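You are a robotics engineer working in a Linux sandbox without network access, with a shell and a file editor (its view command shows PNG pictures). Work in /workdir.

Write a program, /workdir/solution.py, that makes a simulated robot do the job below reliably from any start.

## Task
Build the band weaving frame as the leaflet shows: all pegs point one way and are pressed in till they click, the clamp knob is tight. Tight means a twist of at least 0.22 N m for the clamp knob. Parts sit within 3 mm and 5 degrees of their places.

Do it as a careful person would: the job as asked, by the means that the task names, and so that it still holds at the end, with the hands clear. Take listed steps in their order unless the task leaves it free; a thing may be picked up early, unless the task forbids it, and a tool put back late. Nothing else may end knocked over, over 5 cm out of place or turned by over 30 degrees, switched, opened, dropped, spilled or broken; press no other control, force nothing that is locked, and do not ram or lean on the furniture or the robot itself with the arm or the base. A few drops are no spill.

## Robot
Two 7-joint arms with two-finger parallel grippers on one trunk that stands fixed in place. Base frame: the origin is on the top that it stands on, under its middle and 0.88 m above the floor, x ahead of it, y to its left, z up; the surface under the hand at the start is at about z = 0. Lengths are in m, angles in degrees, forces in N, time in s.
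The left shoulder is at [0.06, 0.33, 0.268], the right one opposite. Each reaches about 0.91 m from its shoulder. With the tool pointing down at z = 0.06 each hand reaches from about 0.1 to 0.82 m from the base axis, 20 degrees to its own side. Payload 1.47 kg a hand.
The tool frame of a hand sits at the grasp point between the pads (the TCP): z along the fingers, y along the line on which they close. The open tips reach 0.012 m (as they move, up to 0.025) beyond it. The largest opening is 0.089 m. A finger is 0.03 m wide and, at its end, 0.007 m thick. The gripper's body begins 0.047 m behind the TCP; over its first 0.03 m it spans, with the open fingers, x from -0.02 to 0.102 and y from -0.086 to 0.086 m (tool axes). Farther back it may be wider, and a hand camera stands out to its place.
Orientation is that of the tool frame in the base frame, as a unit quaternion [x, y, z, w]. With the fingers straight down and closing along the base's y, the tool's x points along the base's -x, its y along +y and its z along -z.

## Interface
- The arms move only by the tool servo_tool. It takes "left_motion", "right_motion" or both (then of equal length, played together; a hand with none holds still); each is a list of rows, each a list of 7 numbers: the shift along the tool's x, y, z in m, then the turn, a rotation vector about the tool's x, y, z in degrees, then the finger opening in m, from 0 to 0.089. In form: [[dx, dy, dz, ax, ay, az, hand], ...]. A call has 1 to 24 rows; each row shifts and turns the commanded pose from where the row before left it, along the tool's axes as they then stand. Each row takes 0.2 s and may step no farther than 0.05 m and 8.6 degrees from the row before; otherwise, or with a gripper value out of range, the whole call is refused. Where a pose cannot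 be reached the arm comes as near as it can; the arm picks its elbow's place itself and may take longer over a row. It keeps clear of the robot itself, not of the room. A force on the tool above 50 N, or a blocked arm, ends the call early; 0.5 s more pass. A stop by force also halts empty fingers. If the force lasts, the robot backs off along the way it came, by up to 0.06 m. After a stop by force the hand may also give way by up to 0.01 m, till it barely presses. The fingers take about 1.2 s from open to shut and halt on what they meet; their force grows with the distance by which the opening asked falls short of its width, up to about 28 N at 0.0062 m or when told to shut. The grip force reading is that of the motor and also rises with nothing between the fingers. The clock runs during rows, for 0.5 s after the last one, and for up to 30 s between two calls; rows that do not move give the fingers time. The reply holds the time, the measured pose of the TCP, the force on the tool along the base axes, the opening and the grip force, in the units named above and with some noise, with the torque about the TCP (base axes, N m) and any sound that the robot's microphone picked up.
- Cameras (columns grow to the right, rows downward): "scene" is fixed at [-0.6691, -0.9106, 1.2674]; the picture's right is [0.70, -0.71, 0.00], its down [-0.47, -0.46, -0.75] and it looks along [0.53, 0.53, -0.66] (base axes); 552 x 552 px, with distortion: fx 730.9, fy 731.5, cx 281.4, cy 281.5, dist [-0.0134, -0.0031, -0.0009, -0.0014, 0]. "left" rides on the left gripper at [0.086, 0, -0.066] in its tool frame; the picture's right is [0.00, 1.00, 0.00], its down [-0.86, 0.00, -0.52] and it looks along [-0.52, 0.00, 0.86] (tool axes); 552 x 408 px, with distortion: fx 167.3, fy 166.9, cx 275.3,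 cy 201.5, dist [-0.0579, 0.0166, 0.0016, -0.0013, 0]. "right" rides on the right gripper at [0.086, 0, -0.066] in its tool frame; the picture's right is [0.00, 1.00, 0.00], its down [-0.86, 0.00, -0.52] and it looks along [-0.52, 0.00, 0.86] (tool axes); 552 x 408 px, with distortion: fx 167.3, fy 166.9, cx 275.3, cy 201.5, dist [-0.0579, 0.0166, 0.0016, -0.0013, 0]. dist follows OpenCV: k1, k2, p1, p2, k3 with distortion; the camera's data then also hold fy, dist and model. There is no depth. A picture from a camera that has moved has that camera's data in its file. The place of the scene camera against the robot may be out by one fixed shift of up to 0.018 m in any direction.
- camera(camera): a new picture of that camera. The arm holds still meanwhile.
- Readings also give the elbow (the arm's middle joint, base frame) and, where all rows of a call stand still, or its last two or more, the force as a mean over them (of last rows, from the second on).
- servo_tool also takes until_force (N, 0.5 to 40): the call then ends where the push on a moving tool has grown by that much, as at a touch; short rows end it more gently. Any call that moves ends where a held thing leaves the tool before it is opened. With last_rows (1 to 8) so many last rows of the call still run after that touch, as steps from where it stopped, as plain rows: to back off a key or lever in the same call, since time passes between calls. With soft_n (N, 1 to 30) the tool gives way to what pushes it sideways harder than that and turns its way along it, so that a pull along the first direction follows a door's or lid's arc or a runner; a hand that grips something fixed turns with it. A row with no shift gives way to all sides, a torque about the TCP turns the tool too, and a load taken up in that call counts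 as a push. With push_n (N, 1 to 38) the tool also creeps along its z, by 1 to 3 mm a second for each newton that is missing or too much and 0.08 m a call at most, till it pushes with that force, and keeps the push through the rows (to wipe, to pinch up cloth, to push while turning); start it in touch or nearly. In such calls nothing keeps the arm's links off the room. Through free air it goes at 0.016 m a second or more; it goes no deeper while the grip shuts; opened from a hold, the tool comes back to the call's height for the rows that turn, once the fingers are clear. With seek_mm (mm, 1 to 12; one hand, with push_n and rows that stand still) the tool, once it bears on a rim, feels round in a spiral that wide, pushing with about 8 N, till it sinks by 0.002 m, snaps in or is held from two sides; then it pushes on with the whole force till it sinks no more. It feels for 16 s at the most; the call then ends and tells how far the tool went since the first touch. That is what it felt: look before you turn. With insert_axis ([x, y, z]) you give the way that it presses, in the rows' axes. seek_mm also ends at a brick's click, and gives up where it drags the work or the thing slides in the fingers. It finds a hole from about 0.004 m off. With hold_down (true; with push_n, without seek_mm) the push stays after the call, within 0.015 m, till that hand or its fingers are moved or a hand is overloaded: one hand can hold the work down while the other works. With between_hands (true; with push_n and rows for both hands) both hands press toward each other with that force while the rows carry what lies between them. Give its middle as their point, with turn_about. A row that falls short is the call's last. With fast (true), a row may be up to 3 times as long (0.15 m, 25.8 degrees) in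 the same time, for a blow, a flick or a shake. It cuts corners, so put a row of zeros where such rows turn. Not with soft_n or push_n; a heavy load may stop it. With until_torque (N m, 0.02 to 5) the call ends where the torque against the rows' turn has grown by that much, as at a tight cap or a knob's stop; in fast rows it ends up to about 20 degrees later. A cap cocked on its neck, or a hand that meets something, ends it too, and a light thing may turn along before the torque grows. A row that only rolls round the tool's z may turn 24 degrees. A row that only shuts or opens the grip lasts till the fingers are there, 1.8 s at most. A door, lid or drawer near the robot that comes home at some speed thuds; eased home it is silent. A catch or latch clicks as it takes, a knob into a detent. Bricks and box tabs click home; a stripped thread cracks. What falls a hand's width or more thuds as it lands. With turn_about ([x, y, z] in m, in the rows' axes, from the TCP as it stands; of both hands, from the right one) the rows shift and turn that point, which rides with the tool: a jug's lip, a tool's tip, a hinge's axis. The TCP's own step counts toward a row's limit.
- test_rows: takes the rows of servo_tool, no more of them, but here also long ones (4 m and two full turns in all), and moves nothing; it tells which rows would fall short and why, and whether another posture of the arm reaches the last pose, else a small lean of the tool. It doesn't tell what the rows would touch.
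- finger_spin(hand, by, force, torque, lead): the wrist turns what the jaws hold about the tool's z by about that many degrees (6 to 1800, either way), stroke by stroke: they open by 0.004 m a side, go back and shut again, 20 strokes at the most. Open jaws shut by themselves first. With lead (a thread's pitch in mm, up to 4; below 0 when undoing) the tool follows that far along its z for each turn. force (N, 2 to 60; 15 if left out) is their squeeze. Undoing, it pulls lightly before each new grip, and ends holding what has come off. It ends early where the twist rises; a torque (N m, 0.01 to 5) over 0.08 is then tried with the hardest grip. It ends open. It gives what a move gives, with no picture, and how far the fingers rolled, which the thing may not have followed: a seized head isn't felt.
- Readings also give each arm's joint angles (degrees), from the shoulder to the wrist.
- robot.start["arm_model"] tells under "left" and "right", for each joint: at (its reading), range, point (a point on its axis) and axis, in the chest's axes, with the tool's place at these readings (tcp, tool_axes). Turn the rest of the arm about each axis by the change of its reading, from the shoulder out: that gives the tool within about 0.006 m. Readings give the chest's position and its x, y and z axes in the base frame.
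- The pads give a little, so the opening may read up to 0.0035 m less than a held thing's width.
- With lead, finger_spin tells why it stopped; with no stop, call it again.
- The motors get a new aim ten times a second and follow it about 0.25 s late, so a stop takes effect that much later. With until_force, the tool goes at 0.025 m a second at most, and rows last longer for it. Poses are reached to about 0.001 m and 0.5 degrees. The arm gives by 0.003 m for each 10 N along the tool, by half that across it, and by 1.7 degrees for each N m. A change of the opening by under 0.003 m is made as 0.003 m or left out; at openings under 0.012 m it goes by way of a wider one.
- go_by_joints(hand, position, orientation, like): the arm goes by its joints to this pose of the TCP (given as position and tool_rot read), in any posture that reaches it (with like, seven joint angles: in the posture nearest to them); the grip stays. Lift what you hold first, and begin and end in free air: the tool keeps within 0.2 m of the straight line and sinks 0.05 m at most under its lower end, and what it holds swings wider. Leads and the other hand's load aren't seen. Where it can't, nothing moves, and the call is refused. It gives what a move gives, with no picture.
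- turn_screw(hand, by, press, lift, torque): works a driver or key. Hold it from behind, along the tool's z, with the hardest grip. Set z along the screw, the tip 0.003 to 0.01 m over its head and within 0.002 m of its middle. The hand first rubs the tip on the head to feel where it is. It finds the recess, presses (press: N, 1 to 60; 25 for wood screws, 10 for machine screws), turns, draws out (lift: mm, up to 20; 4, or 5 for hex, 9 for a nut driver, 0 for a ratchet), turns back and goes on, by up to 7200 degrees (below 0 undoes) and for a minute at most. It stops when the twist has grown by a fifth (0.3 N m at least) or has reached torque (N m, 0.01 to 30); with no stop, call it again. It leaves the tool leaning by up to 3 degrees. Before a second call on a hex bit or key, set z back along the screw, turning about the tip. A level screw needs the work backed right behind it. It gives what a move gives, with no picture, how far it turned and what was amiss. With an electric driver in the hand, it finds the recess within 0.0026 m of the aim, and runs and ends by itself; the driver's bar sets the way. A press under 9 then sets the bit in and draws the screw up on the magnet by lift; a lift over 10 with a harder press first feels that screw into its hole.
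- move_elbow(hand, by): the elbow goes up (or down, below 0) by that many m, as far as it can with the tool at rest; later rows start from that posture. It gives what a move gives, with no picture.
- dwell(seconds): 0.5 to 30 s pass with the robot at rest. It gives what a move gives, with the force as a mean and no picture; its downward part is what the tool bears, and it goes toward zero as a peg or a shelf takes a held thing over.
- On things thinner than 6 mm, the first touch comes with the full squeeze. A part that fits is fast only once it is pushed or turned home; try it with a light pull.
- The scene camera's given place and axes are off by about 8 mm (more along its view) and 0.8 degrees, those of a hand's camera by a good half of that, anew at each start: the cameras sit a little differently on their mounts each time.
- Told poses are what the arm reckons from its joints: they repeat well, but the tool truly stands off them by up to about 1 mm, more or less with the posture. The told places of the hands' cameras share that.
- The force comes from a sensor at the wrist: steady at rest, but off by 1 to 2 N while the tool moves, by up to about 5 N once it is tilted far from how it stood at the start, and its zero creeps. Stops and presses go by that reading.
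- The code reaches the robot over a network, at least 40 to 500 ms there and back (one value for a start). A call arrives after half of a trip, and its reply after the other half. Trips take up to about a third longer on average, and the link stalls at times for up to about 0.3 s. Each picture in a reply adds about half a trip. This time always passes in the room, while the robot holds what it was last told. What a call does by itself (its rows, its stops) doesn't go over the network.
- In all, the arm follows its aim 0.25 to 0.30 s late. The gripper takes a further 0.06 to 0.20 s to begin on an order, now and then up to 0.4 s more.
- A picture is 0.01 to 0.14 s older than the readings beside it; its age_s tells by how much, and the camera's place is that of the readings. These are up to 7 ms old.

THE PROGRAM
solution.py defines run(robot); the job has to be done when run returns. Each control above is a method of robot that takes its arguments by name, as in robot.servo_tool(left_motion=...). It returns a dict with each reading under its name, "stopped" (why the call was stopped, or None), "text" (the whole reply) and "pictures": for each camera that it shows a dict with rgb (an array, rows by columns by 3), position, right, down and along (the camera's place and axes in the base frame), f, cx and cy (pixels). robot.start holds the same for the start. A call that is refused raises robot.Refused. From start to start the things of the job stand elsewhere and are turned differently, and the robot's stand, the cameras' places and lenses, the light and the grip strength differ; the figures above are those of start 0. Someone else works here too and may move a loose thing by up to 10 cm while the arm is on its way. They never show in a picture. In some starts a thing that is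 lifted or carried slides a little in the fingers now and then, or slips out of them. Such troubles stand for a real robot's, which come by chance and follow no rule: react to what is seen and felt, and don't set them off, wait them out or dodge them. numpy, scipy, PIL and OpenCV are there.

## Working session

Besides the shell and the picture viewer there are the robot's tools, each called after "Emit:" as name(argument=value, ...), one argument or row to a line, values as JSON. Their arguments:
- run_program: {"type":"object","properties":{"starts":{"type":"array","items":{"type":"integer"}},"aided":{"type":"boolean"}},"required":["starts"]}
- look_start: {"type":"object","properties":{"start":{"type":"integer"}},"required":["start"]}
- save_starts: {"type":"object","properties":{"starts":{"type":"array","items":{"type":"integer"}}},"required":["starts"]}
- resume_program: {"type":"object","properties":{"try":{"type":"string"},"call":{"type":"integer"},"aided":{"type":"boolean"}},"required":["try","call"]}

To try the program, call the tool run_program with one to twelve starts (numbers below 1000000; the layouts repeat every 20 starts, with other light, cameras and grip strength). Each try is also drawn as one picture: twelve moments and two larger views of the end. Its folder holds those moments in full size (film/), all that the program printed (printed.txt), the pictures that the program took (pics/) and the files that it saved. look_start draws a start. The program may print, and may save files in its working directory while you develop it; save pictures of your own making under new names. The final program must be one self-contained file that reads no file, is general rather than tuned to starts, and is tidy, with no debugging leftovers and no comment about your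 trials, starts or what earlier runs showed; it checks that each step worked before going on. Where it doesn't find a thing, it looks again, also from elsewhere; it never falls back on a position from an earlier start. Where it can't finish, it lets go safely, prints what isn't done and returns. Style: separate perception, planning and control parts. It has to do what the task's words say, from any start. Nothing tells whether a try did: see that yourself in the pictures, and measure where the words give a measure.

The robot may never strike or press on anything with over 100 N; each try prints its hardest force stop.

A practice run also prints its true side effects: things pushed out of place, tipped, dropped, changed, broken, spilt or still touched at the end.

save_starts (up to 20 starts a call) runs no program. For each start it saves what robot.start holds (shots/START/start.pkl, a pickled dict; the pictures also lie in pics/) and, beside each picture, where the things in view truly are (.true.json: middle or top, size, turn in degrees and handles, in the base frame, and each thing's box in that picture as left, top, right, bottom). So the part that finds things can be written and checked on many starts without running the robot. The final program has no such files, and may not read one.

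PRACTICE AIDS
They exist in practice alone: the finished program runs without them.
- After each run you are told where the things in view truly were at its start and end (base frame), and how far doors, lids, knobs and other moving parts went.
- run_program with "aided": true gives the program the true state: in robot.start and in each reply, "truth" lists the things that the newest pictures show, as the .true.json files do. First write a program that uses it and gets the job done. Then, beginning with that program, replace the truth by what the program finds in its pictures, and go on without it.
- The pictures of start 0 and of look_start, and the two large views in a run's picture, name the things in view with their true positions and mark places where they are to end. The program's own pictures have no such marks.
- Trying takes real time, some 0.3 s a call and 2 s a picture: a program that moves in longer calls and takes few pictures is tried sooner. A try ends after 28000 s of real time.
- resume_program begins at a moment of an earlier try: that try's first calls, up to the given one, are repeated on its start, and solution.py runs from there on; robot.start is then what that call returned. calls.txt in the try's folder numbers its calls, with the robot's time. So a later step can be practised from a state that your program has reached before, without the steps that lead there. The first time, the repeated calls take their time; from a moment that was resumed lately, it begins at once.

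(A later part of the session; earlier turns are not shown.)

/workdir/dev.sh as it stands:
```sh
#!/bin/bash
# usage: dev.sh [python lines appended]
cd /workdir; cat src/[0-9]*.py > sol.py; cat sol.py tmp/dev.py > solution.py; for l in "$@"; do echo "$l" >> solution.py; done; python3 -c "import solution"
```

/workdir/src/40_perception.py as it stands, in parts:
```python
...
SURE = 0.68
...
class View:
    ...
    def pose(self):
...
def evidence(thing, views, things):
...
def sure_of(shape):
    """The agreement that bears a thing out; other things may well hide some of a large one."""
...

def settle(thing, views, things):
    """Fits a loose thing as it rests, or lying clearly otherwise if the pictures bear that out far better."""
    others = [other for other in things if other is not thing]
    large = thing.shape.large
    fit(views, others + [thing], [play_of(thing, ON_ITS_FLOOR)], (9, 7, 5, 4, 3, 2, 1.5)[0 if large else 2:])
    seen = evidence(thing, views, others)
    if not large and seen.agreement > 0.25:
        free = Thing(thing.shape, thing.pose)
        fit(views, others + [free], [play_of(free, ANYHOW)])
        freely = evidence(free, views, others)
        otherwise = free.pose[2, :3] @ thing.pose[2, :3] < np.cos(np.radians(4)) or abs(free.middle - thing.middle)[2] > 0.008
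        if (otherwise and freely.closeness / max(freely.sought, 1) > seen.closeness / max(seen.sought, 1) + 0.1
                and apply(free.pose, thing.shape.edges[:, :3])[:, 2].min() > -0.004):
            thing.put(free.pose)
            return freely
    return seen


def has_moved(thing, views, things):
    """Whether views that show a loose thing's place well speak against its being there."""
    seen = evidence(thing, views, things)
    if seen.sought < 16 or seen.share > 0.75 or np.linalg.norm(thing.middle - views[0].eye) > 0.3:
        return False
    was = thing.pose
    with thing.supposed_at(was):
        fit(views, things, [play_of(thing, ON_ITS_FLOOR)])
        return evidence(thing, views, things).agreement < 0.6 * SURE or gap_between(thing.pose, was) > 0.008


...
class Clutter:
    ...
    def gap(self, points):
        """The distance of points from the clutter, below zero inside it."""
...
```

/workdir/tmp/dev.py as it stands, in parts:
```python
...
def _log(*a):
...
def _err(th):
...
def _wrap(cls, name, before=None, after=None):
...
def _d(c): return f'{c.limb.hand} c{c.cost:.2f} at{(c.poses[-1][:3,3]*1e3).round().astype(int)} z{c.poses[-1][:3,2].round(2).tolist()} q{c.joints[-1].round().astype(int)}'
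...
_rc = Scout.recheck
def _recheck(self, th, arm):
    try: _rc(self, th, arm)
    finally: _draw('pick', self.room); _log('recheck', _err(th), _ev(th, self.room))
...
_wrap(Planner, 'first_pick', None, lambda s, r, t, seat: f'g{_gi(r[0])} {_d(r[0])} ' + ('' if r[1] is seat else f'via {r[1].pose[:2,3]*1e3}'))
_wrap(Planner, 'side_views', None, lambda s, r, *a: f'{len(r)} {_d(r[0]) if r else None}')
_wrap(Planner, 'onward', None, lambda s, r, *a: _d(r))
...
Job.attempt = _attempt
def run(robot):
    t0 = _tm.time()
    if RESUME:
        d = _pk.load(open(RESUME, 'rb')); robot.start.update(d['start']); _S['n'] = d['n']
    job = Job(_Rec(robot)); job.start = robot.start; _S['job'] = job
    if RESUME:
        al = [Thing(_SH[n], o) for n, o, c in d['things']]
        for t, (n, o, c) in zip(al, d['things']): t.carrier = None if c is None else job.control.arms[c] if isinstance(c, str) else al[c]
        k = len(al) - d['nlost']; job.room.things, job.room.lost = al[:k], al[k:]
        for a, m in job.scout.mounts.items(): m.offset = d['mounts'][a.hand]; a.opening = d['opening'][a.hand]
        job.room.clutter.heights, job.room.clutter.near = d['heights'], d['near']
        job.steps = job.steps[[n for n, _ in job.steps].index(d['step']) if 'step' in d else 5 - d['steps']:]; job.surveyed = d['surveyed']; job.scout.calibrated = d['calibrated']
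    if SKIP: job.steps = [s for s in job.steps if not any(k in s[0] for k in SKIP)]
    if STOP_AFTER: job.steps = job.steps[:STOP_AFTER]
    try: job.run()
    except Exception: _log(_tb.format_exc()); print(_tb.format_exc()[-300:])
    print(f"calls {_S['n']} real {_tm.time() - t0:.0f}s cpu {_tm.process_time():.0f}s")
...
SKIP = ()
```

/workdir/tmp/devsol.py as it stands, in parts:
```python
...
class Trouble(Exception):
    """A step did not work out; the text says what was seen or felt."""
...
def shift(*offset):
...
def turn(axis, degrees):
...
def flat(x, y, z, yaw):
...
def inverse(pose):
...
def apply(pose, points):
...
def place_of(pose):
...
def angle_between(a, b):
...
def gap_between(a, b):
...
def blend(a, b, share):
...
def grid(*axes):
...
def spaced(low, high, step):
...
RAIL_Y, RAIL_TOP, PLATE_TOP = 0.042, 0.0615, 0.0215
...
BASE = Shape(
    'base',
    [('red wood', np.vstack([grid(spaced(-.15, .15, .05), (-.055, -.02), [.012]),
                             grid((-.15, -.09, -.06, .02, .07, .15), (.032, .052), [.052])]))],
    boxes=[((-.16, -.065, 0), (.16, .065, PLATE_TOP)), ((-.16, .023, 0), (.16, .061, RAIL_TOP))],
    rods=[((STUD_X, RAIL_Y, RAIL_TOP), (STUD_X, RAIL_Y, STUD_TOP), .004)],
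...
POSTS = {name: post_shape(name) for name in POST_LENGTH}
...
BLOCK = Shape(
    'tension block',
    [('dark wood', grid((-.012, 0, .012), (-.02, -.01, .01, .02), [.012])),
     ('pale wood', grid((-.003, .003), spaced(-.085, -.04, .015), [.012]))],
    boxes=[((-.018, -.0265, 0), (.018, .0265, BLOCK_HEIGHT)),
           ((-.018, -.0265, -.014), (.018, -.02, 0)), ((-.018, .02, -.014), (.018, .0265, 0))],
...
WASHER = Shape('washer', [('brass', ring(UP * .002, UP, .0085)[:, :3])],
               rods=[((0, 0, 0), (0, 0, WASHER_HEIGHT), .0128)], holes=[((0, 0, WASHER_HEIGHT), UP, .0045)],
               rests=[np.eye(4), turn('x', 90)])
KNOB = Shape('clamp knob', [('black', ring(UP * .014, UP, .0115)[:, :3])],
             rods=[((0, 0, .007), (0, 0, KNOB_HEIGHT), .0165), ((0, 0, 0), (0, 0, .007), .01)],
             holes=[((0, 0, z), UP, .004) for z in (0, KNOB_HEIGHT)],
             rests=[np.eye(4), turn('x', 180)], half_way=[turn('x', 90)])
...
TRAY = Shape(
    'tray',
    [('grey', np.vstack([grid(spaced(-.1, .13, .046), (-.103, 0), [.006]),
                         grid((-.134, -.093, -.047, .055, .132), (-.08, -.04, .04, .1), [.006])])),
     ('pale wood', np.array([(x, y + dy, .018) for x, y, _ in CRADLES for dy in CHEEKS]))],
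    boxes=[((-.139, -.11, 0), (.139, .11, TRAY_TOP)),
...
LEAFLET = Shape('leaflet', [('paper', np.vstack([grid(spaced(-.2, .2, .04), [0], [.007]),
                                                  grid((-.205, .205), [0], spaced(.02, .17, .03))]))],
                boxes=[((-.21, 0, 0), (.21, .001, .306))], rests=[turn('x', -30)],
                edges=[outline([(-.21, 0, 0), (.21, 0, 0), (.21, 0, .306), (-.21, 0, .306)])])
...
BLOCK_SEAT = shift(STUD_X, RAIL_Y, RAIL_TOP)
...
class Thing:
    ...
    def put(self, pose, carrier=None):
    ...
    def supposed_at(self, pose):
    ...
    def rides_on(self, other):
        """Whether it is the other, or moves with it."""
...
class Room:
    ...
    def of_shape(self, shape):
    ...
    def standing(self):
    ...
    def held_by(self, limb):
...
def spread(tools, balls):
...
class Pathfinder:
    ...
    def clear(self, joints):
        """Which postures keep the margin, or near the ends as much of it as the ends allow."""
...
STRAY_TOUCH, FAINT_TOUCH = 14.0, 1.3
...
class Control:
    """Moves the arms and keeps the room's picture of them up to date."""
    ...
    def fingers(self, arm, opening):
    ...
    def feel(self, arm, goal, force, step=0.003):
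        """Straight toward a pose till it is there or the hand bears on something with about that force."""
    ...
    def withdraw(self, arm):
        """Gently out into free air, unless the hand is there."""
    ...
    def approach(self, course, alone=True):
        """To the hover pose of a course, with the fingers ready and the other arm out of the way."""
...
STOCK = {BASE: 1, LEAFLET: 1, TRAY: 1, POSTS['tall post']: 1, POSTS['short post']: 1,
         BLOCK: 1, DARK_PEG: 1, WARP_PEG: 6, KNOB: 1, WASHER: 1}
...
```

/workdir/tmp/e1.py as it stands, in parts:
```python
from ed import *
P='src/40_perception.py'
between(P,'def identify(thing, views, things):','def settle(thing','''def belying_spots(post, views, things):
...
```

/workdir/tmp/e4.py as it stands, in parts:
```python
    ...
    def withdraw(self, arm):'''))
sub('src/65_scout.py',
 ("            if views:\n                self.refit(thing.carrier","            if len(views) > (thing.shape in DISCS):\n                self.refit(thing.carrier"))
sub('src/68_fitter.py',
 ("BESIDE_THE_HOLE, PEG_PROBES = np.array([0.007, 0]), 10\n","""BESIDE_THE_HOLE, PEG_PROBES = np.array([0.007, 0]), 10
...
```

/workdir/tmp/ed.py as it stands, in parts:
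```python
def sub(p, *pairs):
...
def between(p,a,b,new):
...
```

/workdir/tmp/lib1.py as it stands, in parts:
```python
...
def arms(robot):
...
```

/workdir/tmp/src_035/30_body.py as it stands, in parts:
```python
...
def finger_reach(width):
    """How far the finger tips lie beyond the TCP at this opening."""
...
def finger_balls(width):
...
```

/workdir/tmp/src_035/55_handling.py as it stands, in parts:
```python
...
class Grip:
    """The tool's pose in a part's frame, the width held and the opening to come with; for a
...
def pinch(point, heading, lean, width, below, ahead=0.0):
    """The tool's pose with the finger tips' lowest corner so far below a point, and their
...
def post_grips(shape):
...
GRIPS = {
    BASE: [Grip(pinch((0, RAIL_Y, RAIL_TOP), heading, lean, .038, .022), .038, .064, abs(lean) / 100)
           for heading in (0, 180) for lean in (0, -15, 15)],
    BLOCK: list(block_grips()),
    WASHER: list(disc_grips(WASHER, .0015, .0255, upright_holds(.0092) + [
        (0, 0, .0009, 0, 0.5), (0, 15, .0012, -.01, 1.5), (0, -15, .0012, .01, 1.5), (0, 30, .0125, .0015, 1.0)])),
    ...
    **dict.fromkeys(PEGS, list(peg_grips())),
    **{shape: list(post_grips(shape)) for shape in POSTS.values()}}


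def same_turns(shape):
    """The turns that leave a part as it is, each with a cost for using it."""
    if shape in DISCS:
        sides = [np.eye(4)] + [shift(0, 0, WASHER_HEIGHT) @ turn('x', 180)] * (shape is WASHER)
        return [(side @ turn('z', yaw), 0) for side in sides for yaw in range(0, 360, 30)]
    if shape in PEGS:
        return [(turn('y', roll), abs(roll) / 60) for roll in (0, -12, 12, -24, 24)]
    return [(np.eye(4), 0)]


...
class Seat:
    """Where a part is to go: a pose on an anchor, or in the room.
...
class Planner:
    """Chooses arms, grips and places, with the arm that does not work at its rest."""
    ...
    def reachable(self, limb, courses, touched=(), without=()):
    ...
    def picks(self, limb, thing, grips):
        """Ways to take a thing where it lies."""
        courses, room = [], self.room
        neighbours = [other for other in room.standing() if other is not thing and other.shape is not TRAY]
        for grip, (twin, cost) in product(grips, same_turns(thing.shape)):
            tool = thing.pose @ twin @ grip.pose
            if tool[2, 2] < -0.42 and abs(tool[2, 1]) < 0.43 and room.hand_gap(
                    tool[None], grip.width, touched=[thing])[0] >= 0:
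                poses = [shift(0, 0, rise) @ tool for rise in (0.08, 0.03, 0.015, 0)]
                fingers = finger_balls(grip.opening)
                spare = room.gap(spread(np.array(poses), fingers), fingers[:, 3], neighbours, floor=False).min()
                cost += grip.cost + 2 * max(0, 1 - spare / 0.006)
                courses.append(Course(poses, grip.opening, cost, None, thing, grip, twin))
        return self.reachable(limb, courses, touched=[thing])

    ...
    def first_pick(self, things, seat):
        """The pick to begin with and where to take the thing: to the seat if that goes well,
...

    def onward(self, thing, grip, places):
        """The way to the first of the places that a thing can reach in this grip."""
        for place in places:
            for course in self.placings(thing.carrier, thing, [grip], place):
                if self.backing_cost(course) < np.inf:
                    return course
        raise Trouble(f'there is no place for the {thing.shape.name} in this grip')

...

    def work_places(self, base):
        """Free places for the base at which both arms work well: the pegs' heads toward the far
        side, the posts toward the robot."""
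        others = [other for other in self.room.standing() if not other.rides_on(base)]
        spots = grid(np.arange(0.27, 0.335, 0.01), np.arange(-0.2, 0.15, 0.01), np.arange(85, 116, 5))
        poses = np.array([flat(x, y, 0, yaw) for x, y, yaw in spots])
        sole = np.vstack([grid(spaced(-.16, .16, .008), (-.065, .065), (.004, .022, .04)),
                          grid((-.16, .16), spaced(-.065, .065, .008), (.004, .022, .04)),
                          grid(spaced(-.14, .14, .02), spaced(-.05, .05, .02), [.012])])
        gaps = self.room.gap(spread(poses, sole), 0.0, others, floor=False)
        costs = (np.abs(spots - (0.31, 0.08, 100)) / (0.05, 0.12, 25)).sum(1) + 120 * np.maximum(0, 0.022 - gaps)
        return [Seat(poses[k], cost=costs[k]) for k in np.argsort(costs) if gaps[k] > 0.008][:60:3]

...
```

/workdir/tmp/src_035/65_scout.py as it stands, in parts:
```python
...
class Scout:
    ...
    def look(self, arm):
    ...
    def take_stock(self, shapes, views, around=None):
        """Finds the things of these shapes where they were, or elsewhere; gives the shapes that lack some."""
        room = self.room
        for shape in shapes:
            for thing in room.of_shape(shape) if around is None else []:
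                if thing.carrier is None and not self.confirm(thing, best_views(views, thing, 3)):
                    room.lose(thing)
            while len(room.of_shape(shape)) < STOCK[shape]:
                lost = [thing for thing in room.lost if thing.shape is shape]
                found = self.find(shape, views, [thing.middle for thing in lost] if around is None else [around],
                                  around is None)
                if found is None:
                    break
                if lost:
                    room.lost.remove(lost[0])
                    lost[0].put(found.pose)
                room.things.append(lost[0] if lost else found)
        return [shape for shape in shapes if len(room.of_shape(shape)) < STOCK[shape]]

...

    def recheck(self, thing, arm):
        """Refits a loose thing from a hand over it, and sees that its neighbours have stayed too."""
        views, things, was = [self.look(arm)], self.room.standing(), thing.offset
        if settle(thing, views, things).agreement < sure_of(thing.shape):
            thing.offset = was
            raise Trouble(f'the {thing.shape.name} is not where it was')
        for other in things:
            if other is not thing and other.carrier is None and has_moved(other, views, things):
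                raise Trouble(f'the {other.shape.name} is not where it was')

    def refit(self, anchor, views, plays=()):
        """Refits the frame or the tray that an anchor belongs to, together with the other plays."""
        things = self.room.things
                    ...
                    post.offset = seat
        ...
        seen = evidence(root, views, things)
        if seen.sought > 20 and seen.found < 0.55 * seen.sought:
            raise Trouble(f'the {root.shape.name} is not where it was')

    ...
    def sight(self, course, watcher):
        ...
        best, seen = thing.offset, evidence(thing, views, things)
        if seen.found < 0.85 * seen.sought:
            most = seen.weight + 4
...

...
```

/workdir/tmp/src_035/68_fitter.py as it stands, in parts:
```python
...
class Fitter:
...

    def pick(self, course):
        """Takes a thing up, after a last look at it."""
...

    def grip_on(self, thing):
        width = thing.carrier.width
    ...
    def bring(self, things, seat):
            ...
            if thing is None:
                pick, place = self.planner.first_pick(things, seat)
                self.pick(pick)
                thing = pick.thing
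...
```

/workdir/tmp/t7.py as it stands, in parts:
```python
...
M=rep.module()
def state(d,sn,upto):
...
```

```bash
cd /workdir/tmp && cat > e2.py <<'EOF'
from ed import *
P='src/40_perception.py'
sub(P,("""        return evidence(thing, views, things).agreement < 0.6 * SURE or gap_between(thing.pose, was) > 0.008
""","""        seen = evidence(thing, views, things)
        return seen.share < 0.85 and seen.agreement < 0.3 or gap_between(thing.pose, was) > 0.008
"""))
P='src/65_scout.py'
between(P,'    def recheck(self, thing, arm):','    def refit(','''    def recheck(self, thing, views):
        """Refits a loose thing, and sees that the newest view still shows it and its neighbours there."""
        things, was = self.room.standing(), thing.offset
        if min(settle(thing, views, things).agreement, evidence(thing, views[-1:], things).share) < sure_of(thing.shape):
            thing.offset = was
            raise Trouble(f'the {thing.shape.name} is not where it was')
        for other in things:
            if other.carrier is None and other.shape is not LEAFLET and has_moved(other, views[-1:], things):
                raise Trouble(f'the {other.shape.name} is not where it was')

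''')
sub(P,("seen.sought > 20 and seen.found < 0.55 * seen.sought","seen.sought > 20 and seen.share < 0.55"),
("if seen.found < 0.85 * seen.sought:","if seen.share < 0.85:"),
("""                    room.lost.remove(lost[0])
                    lost[0].put(found.pose)
""","""                    room.lost.remove(lost[0])
                    lost[0].put(as_it_fell(found, lost[0].pose))
"""))
sub('src/40_perception.py',("def settle(thing, views, things):",'''def as_it_fell(thing, last):
    """A found thing's pose; a post that hides its holes is taken to point the way that it last did."""
    if thing.shape in POSTS.values() and thing.pose[2, 1] > 0.7 and thing.pose[:3, 2] @ last[:3, 2] < 0:
        return thing.pose @ shift(thing.shape.middle) @ turn('y', 180) @ shift(-thing.shape.middle)
    return thing.pose


def settle(thing, views, things):'''))
P='src/68_fitter.py'
between(P,'    def pick(self, course):','    def grip_on(','''    def take_hold(self, course):
        """Shuts the fingers on a thing where it lies, after a last look at it; gives its pose between them."""
        control, arm, thing, grip = self.control, course.limb, course.thing, course.grip
        control.approach(course)
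        goal, views = course.poses[-1], []
        for height in (0.08, 0.04):
            control.move(arm, shift(0, 0, height) @ goal)
            views.append(self.scout.look(arm))
            self.scout.recheck(thing, views)
            goal = thing.pose @ course.twin @ grip.pose
            if gap_between(goal, course.poses[-1]) > 0.008 or angle_between(goal, course.poses[-1]) > 8:
                raise Trouble(f'the {thing.shape.name} has shifted')
        control.move(arm, shift(0, 0, 0.03) @ goal, 0.001)
        control.feel(arm, shift(0, 0, -0.003 * grip.grounded) @ goal, 4 if grip.grounded else 6)
        if gap_between(arm.pose, goal) > 0.004:
            raise Trouble(f'the hand meets something on its way to the {thing.shape.name}')
        control.fingers(arm, 0.0)
        if not -0.0036 < arm.width - grip.width < 0.002:
            width = arm.width
            control.fingers(arm, grip.opening)
            raise Trouble(f'the fingers shut to {width * 1000:.0f} mm, which is not the {thing.shape.name}')
        miss = (inverse(arm.pose) @ goal)[:3, 3] * (1, 0, 1)
        return arm.pose @ shift(miss) @ inverse(grip.pose)

    def pick(self, course):
        control, arm = self.control, course.limb
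        course.thing.put(self.take_hold(course), arm)
        control.move(arm, shift(0, 0, 0.02) @ arm.pose, step=0.005)
        control.move(arm, course.poses[0])

    def haul(self, course, move):
        """Drags the frame over the table by the end of its rail."""
        control, arm, base = self.control, course.limb, course.thing
        self.take_hold(course)
        start = arm.pose
        try:
            control.move(arm, move @ start, step=0.004)
        finally:
            base.put(shift((place_of(arm.pose) - place_of(start)) * (1, 1, 0)) @ base.pose)
            control.fingers(arm, course.grip.opening)
        control.withdraw(arm)
        self.scout.refit(base, [self.scout.look(arm)])

''')
sub(P,("""                pick, place = self.planner.first_pick(things, seat)
""","""                if seat.anchor is not None and self.planner.taking_cost(things) == np.inf:
                    self.haul(*self.planner.haul(things))
                pick, place = self.planner.first_pick(things, seat)
"""))
P='src/55_handling.py'
sub(P,("""def same_turns(shape):""","""def same_turns(shape):"""),
("""    **{shape: list(post_grips(shape)) for shape in POSTS.values()}}
""","""    **{shape: list(post_grips(shape)) for shape in POSTS.values()}}
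HAULING_GRIPS = [Grip(pinch((x, RAIL_Y, RAIL_TOP), heading, lean, .038, below), .038, .064)
                 for x, heading, lean, below in ((-.145, 180, 25, .026), (-.142, 180, 45, .034), (-.142, 0, -45, .034))]
"""),
("""    def onward(self, thing, grip, places):""",'''    def taking_cost(self, things):
        """The cost of the first way found to take any of the things, for whatever purpose."""
        return next((pick.cost for thing in things for limb in self.room.limbs.values()
                     for pick in self.picks(limb, thing, GRIPS[thing.shape])), np.inf)

    def haul(self, things):
        """A pick of the frame's rail, and the shift of the frame that leaves a hand room at the things."""
        base, = self.room.of_shape(BASE)
        picks = [pick for limb in self.room.limbs.values() for pick in self.picks(limb, base, HAULING_GRIPS)]
        least_gap = min(0.008, self.sole_gaps(base, [base.pose])[0] - 0.002)
        for length, heading in product((0.04, 0.07, 0.1, 0.14), (180, 160, 200, 0, 20, -20)):
            move = shift(length * (base.pose @ turn('z', heading))[:3, 0])
            if self.sole_gaps(base, [blend(base.pose, move @ base.pose, k / 4) for k in (1, 2, 3, 4)]).min() > least_gap:
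                with base.supposed_at(move @ base.pose):
                    for pick in sorted(picks, key=lambda way: way.cost) if self.taking_cost(things) < np.inf else []:
                        if any(abs(end.joints[-1] - pick.joints[-1]).max() < 45
                               for end in self.picks(pick.limb, base, [pick.grip])):
                            return pick, move
        raise Trouble(f'no hand has room at the {things[0].shape.name}')

    def onward(self, thing, grip, places):'''))
between(P,"    def work_places(self, base):","        costs = (np.abs(spots - (0.31",'''    def sole_gaps(self, base, poses):
        """The gap around the base at each of the poses."""
        sole = np.vstack([grid(spaced(-.16, .16, .008), (-.065, .065), (.004, .022, .04)),
                          grid((-.16, .16), spaced(-.065, .065, .008), (.004, .022, .04)),
                          grid(spaced(-.14, .14, .02), spaced(-.05, .05, .02), [.012])])
        others = [other for other in self.room.standing() if not other.rides_on(base)]
        return self.room.gap(spread(np.array(poses), sole), 0.0, others, floor=False)

    def work_places(self, base):
        """Free places for the base at which both arms work well: the pegs' heads toward the far
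        side, the posts toward the robot."""
        spots = grid(np.arange(0.27, 0.335, 0.01), np.arange(-0.2, 0.15, 0.01), np.arange(85, 116, 5))
        poses = [flat(x, y, 0, yaw) for x, y, yaw in spots]
        gaps = self.sole_gaps(base, poses)
''')
sub('tmp/dev.py',("""def _recheck(self, th, arm):
    try: _rc(self, th, arm)""","""def _recheck(self, th, arm):
    try: _rc(self, th, arm)"""),
("_wrap(Planner, 'side_views',","_wrap(Planner, 'haul', None, lambda s, r, t: f'{HAULING_GRIPS.index(r[0].grip)} {_d(r[0])} {r[1][:3,3]*1e3}')\n_wrap(Fitter, 'haul', lambda s, c, m: '', lambda s, r, c, m: _err(c.thing))\n_wrap(Planner, 'side_views',"))
EOF
python3 e2.py && cd .. && ./dev.sh && cd tmp && cat > t39.py <<'EOF'
from t7 import *
job,rec=state('035_start58',686,686); P=job.planner; room=job.room; base=job.base
th=room.of_shape(M.BLOCK)
t0=time.time(); print(P.taking_cost(th),time.time()-t0)
for limb in room.limbs.values(): print([(M.HAULING_GRIPS.index(c.grip),M._d(c)) for c in P.picks(limb,base,M.HAULING_GRIPS)])
c,m=P.haul(th); print(time.time()-t0)
with base.supposed_at(m@base.pose): P.first_pick(th,M.Seat(M.BLOCK_SEAT,base,.04))
th[0].put(base.pose@M.BLOCK_SEAT,base)
for limb in room.limbs.values(): print([(M.HAULING_GRIPS.index(c.grip),M._d(c)) for c in P.picks(limb,base,M.HAULING_GRIPS)])
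for g in M.HAULING_GRIPS:
    b=M.finger_balls(.038); p=M.apply(g.pose,b[:,:3]); print(g.pose[:3,3].round(3),'max x',(p[:,0]+b[:,3]).max().round(3), 'tip', M.apply(g.pose,[(-.015,0,M.finger_reach(.038)),(.015,0,M.finger_reach(.038))]).round(3).tolist())
EOF
python3 t39.py; sed -n '/^def finger_reach/,/^class Chain/p' ../src/30_body.py
```

```text
inf 0.37224435806274414
[(0, 'left c0.00 at[268 -65  64] z[0.0, 0.42, -0.91] q[ 68  26  -1 109 -10  68 -18]'), (1, 'left c0.09 at[268 -69  55] z[0.0, 0.71, -0.71] q[ 70  44   0  86 -14  93 -16]'), (2, 'left c0.44 at[268 -69  55] z[0.0, 0.71, -0.71] q[ 70  44   0  86 -14  93 164]')]
[(0, 'right c0.20 at[268 -65  64] z[0.0, 0.42, -0.91] q[ 52 -11   0 164  68  16  79]'), (1, 'right c0.27 at[268 -69  55] z[0.0, 0.71, -0.71] q[ 38  -7   0 165 105  35  31]'), (2, 'right c0.27 at[268 -69  55] z[0.0, 0.71, -0.71] q[  39   -7   -1  165  105   35 -149]')]
haul -> 0 left c0.00 at[268 -65  64] z[0.0, 0.42, -0.91] q[ 68  26  -1 109 -10  68 -18] [ -0.3 -40.    0. ] [0.4s]
0.9225709438323975
first_pick -> g2 left c0.15 at[301 288  54] z[-0.26, 0.04, -0.97] q[ 11 -12  -1 161   0  46   1]  [1.1s]
[]
[]
[-0.2  0.   0.1] max x -0.133 tip [[-0.131, 0.042, 0.048], [-0.159, 0.042, 0.035]]
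[-0.2  0.   0.1] max x -0.133 tip [[-0.131, 0.042, 0.049], [-0.153, 0.042, 0.027]]
[-0.2  0.   0.1] max x -0.133 tip [[-0.153, 0.042, 0.027], [-0.131, 0.042, 0.049]]
def finger_reach(width):
    """How far the finger tips lie beyond the TCP at this opening."""
    return 0.055 * np.sqrt(1 - (width / 0.11 - 0.164) ** 2) - 0.030


def finger_balls(width):
    tip, pad = finger_reach(width), width / 2
    elbow = np.array([0.048 + 0.36 * width, -0.039 - 3.4 * width ** 2])
    root = np.array([pad + 0.018, tip - 0.05])
    one = [(x, pad + .0035, tip - z, .0037) for x in (-.011, -.004, .004, .011)
           for z in (.0037, .011)]
    one += [(x, pad + .0065, tip - z, .007) for x in (-.008, .008) for z in (.02, .03, .04)]
    one += [(x, *root, .011) for x in (-.006, .006)]
    one += [(0, *(root + (elbow - root) * share), .009) for share in (0.5, 1.0)]
    one += [(0, (elbow[0] + .045) / 2, (elbow[1] - .085) / 2, .01)]
    return np.vstack([one, np.array(one) * (1, -1, 1, 1)])


def gripper_boxes(width):
    """Boxes in the tool's frame that cover the gripper as its camera sees it."""
    tip, pad = finger_reach(width), width / 2
    one = np.array([((-.016, pad - .0005, tip - .025), (.016, pad + .011, tip + .001)),
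                    ((-.016, pad - .0005, tip - .062), (.016, pad + .02, tip - .025)),
                    ((-.017, pad + .003, -.08), (.017, .06 + .36 * width, tip - .04))])
    return [((-.03, -.058, -.15), (.031, .058, -.046)), *one, *np.sort(one * (1, -1, 1), 1)]


class Chain:
```

```bash
cd /workdir/tmp && cat > e3.py <<'EOF'
from ed import *
sub('src/55_handling.py',("((-.145, 180, 25, .026), (-.142, 180, 45, .034), (-.142, 0, -45, .034))","((-.145, 180, 25, .026), (-.142, 0, -45, .034), (-.1515, 0, -65, .036))"))
sub('tmp/dev.py',("def run(robot):\n    t0 = _tm.time()\n",'''DROPS = 0
HAULS = 0
def _stress(job):
    rng = np.random.default_rng(int(abs(job.start['left_position'][0]) * 1e5 + abs(job.start['right_position'][1]) * 1e4))
    plan = {s: int(rng.integers(1, 8)) for s in STOCK if s not in (BASE, TRAY, LEAFLET) and rng.random() < DROPS * (0.6 if s in POSTS.values() else 1)}
    _log('drop plan', {s.name: k for s, k in plan.items()})
    call = Control.call
    def c(self, name, **kw):
        r = call(self, name, **kw)
        for arm in self.arms.values():
            held = self.room.held_by(arm)
            if held is not None and held.shape in plan and (kw.get('hand') == arm.hand or f'{arm.hand}_motion' in kw and kw.get('until_force') == STRAY_TOUCH):
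                plan[held.shape] -= 1
                if plan[held.shape] <= 0:
                    del plan[held.shape]; _log('DROP', held.shape.name, (held.middle * 1e3).round())
                    self.robot.servo_tool(**{f'{arm.hand}_motion': [[0, 0, 0, 0, 0, 0, min(arm.width + .012, .089)]] * 3})
                    call(self, 'servo_tool', **{f'{arm.hand}_motion': [[0, 0, 0, 0, 0, 0, 0.0]] * 3})
        return r
    Control.call = c
    force = {[BLOCK, WASHER, KNOB][int(rng.integers(3))]} if rng.random() < HAULS else set()
    tc = Planner.taking_cost
    def t(self, things):
        if things[0].shape in force: force.clear(); return np.inf
        return tc(self, things)
    Planner.taking_cost = t
def run(robot):
    t0 = _tm.time()
'''),("    if SKIP: job.steps","    if DROPS or HAULS: _stress(job)\n    if SKIP: job.steps"))
EOF
python3 e3.py && cd .. && ./dev.sh && cd tmp && python3 t39.py | sed -n 7,8p; cd .. && ./dev.sh "DROPS=0.65" "HAULS=0.5" "SKIP=('peg 1','peg 2','peg 3 of the tall')" && rm -rf tmp/src_036 && cp -r src tmp/src_036
```

```text
[]
[(2, 'right c2.17 at[268 -83  50] z[0.01, 0.91, -0.42] q[  84   16  -65  167  107   77 -169]')]
```

```bash
cd /workdir/tmp && cat > e4.py <<'EOF'
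from ed import *
P='src/55_handling.py'
between(P,"HAULING_GRIPS = [","\n\ndef same_turns",'''
# The built frame is dragged by the end of its rail, or by the block once that is on.
RAIL_HANDLES = [Grip(pinch((x, RAIL_Y, RAIL_TOP), heading, lean, .038, below), .038, .064)
                for x, heading, lean, below in ((-.145, 180, 25, .026), (-.142, 180, 45, .034), (-.142, 0, -45, .034))]
BLOCK_HANDLES = [replace(grip, pose=BLOCK_SEAT @ grip.pose) for grip in GRIPS[BLOCK][:10]]
''')
sub(P,("""        neighbours = [other for other in room.standing() if other is not thing and other.shape is not TRAY]
""","""        touched = [other for other in room.things if other.rides_on(thing)]
        neighbours = [other for other in room.standing() if other not in touched and other.shape is not TRAY]
"""),("""                    tool[None], grip.width, touched=[thing])[0] >= 0:""","""                    tool[None], grip.width, touched=touched)[0] >= 0:"""),
("return self.reachable(limb, courses, touched=[thing])","return self.reachable(limb, courses, touched)"),
('''"""A pick of the frame's rail, and the shift''','''"""A pick of the frame by a handle, and the shift'''),
("""        picks = [pick for limb in self.room.limbs.values() for pick in self.picks(limb, base, HAULING_GRIPS)]
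""","""        handles = BLOCK_HANDLES if self.room.of_shape(BLOCK)[0].carrier is base else RAIL_HANDLES
        picks = [pick for limb in self.room.limbs.values() for pick in self.picks(limb, base, handles)]
"""))
sub('src/68_fitter.py',('"""Drags the frame over the table by the end of its rail."""','"""Drags the frame over the table."""'))
sub('tmp/dev.py',("HAULING_GRIPS.index","(RAIL_HANDLES + BLOCK_HANDLES).index"))
EOF
python3 e4.py && cd .. && ./dev.sh && cd tmp && cat > t39.py <<'EOF'
from t7 import *
job,rec=state('035_start58',686,686); P=job.planner; room=job.room; base=job.base
th=room.of_shape(M.BLOCK)
c,m=P.haul(th)
th[0].put(base.pose@M.BLOCK_SEAT,base)
w=room.of_shape(M.WASHER); w[0].put(M.shift(.3,.262,0)); print(P.taking_cost(w))
c,m=P.haul(w)
EOF
python3 t39.py; cd .. && ./dev.sh "DROPS=0.65" "HAULS=0.5" "SKIP=('peg 1','peg 2','peg 3 of the tall')" && rm -rf tmp/src_036 && cp -r src tmp/src_036
```

```text
haul -> 0 left c0.00 at[268 -65  64] z[0.0, 0.42, -0.91] q[ 68  26  -1 109 -10  68 -18] [ -0.3 -40.    0. ] [0.6s]
inf
Traceback (most recent call last):
  File "/workdir/tmp/t39.py", line 7, in <module>
    c,m=P.haul(w)
        ~~~~~~^^^
  File "/workdir/tmp/devsol.py", line 2670, in g
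    try: r = f(self, *a, **k)
             ~^^^^^^^^^^^^^^^
  File "/workdir/tmp/devsol.py", line 1671, in haul
    raise Trouble(f'no hand has room at the {things[0].shape.name}')
devsol.Trouble: no hand has room at the washer
```

```bash
cd /workdir/tmp && cat >> t39.py <<'EOF'
EOF
sed -i 's/^c,m=P.haul(w)/for limb in room.limbs.values(): print([(M.BLOCK_HANDLES.index(c.grip),round(c.cost,1)) for c in P.picks(limb,base,M.BLOCK_HANDLES)])\nfor d in (.04,.1,.14):\n    with base.supposed_at(M.shift(0,-d,0)@base.pose): print(P.taking_cost(w),P.sole_gaps(base,[base.pose]))\nw[0].put(M.shift(.3,.285,.008)); print(P.taking_cost(w)); P.haul(w)/' t39.py; python3 t39.py
```

```text
haul -> 0 left c0.00 at[268 -65  64] z[0.0, 0.42, -0.91] q[ 68  26  -1 109 -10  68 -18] [ -0.3 -40.    0. ] [0.6s]
inf
[(5, np.float64(0.0)), (0, np.float64(0.0)), (2, np.float64(0.2)), (6, np.float64(0.2)), (7, np.float64(0.2)), (1, np.float64(0.2)), (4, np.float64(0.3)), (8, np.float64(0.3)), (3, np.float64(0.3)), (9, np.float64(0.3))]
[(5, np.float64(0.0)), (0, np.float64(0.0)), (6, np.float64(0.2)), (2, np.float64(0.2)), (7, np.float64(0.2)), (1, np.float64(0.2)), (4, np.float64(0.3)), (8, np.float64(0.3)), (3, np.float64(0.3)), (9, np.float64(0.3))]
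inf [0.]
inf [-0.]
inf [-0.]
1.0565882111346734
haul -> 8 left c0.00 at[269 -35  90] z[-0.0, -0.0, -1.0] q[  60    4    0  138    0   38 -120] [ -0.3 -40.    0. ] [0.9s]
```

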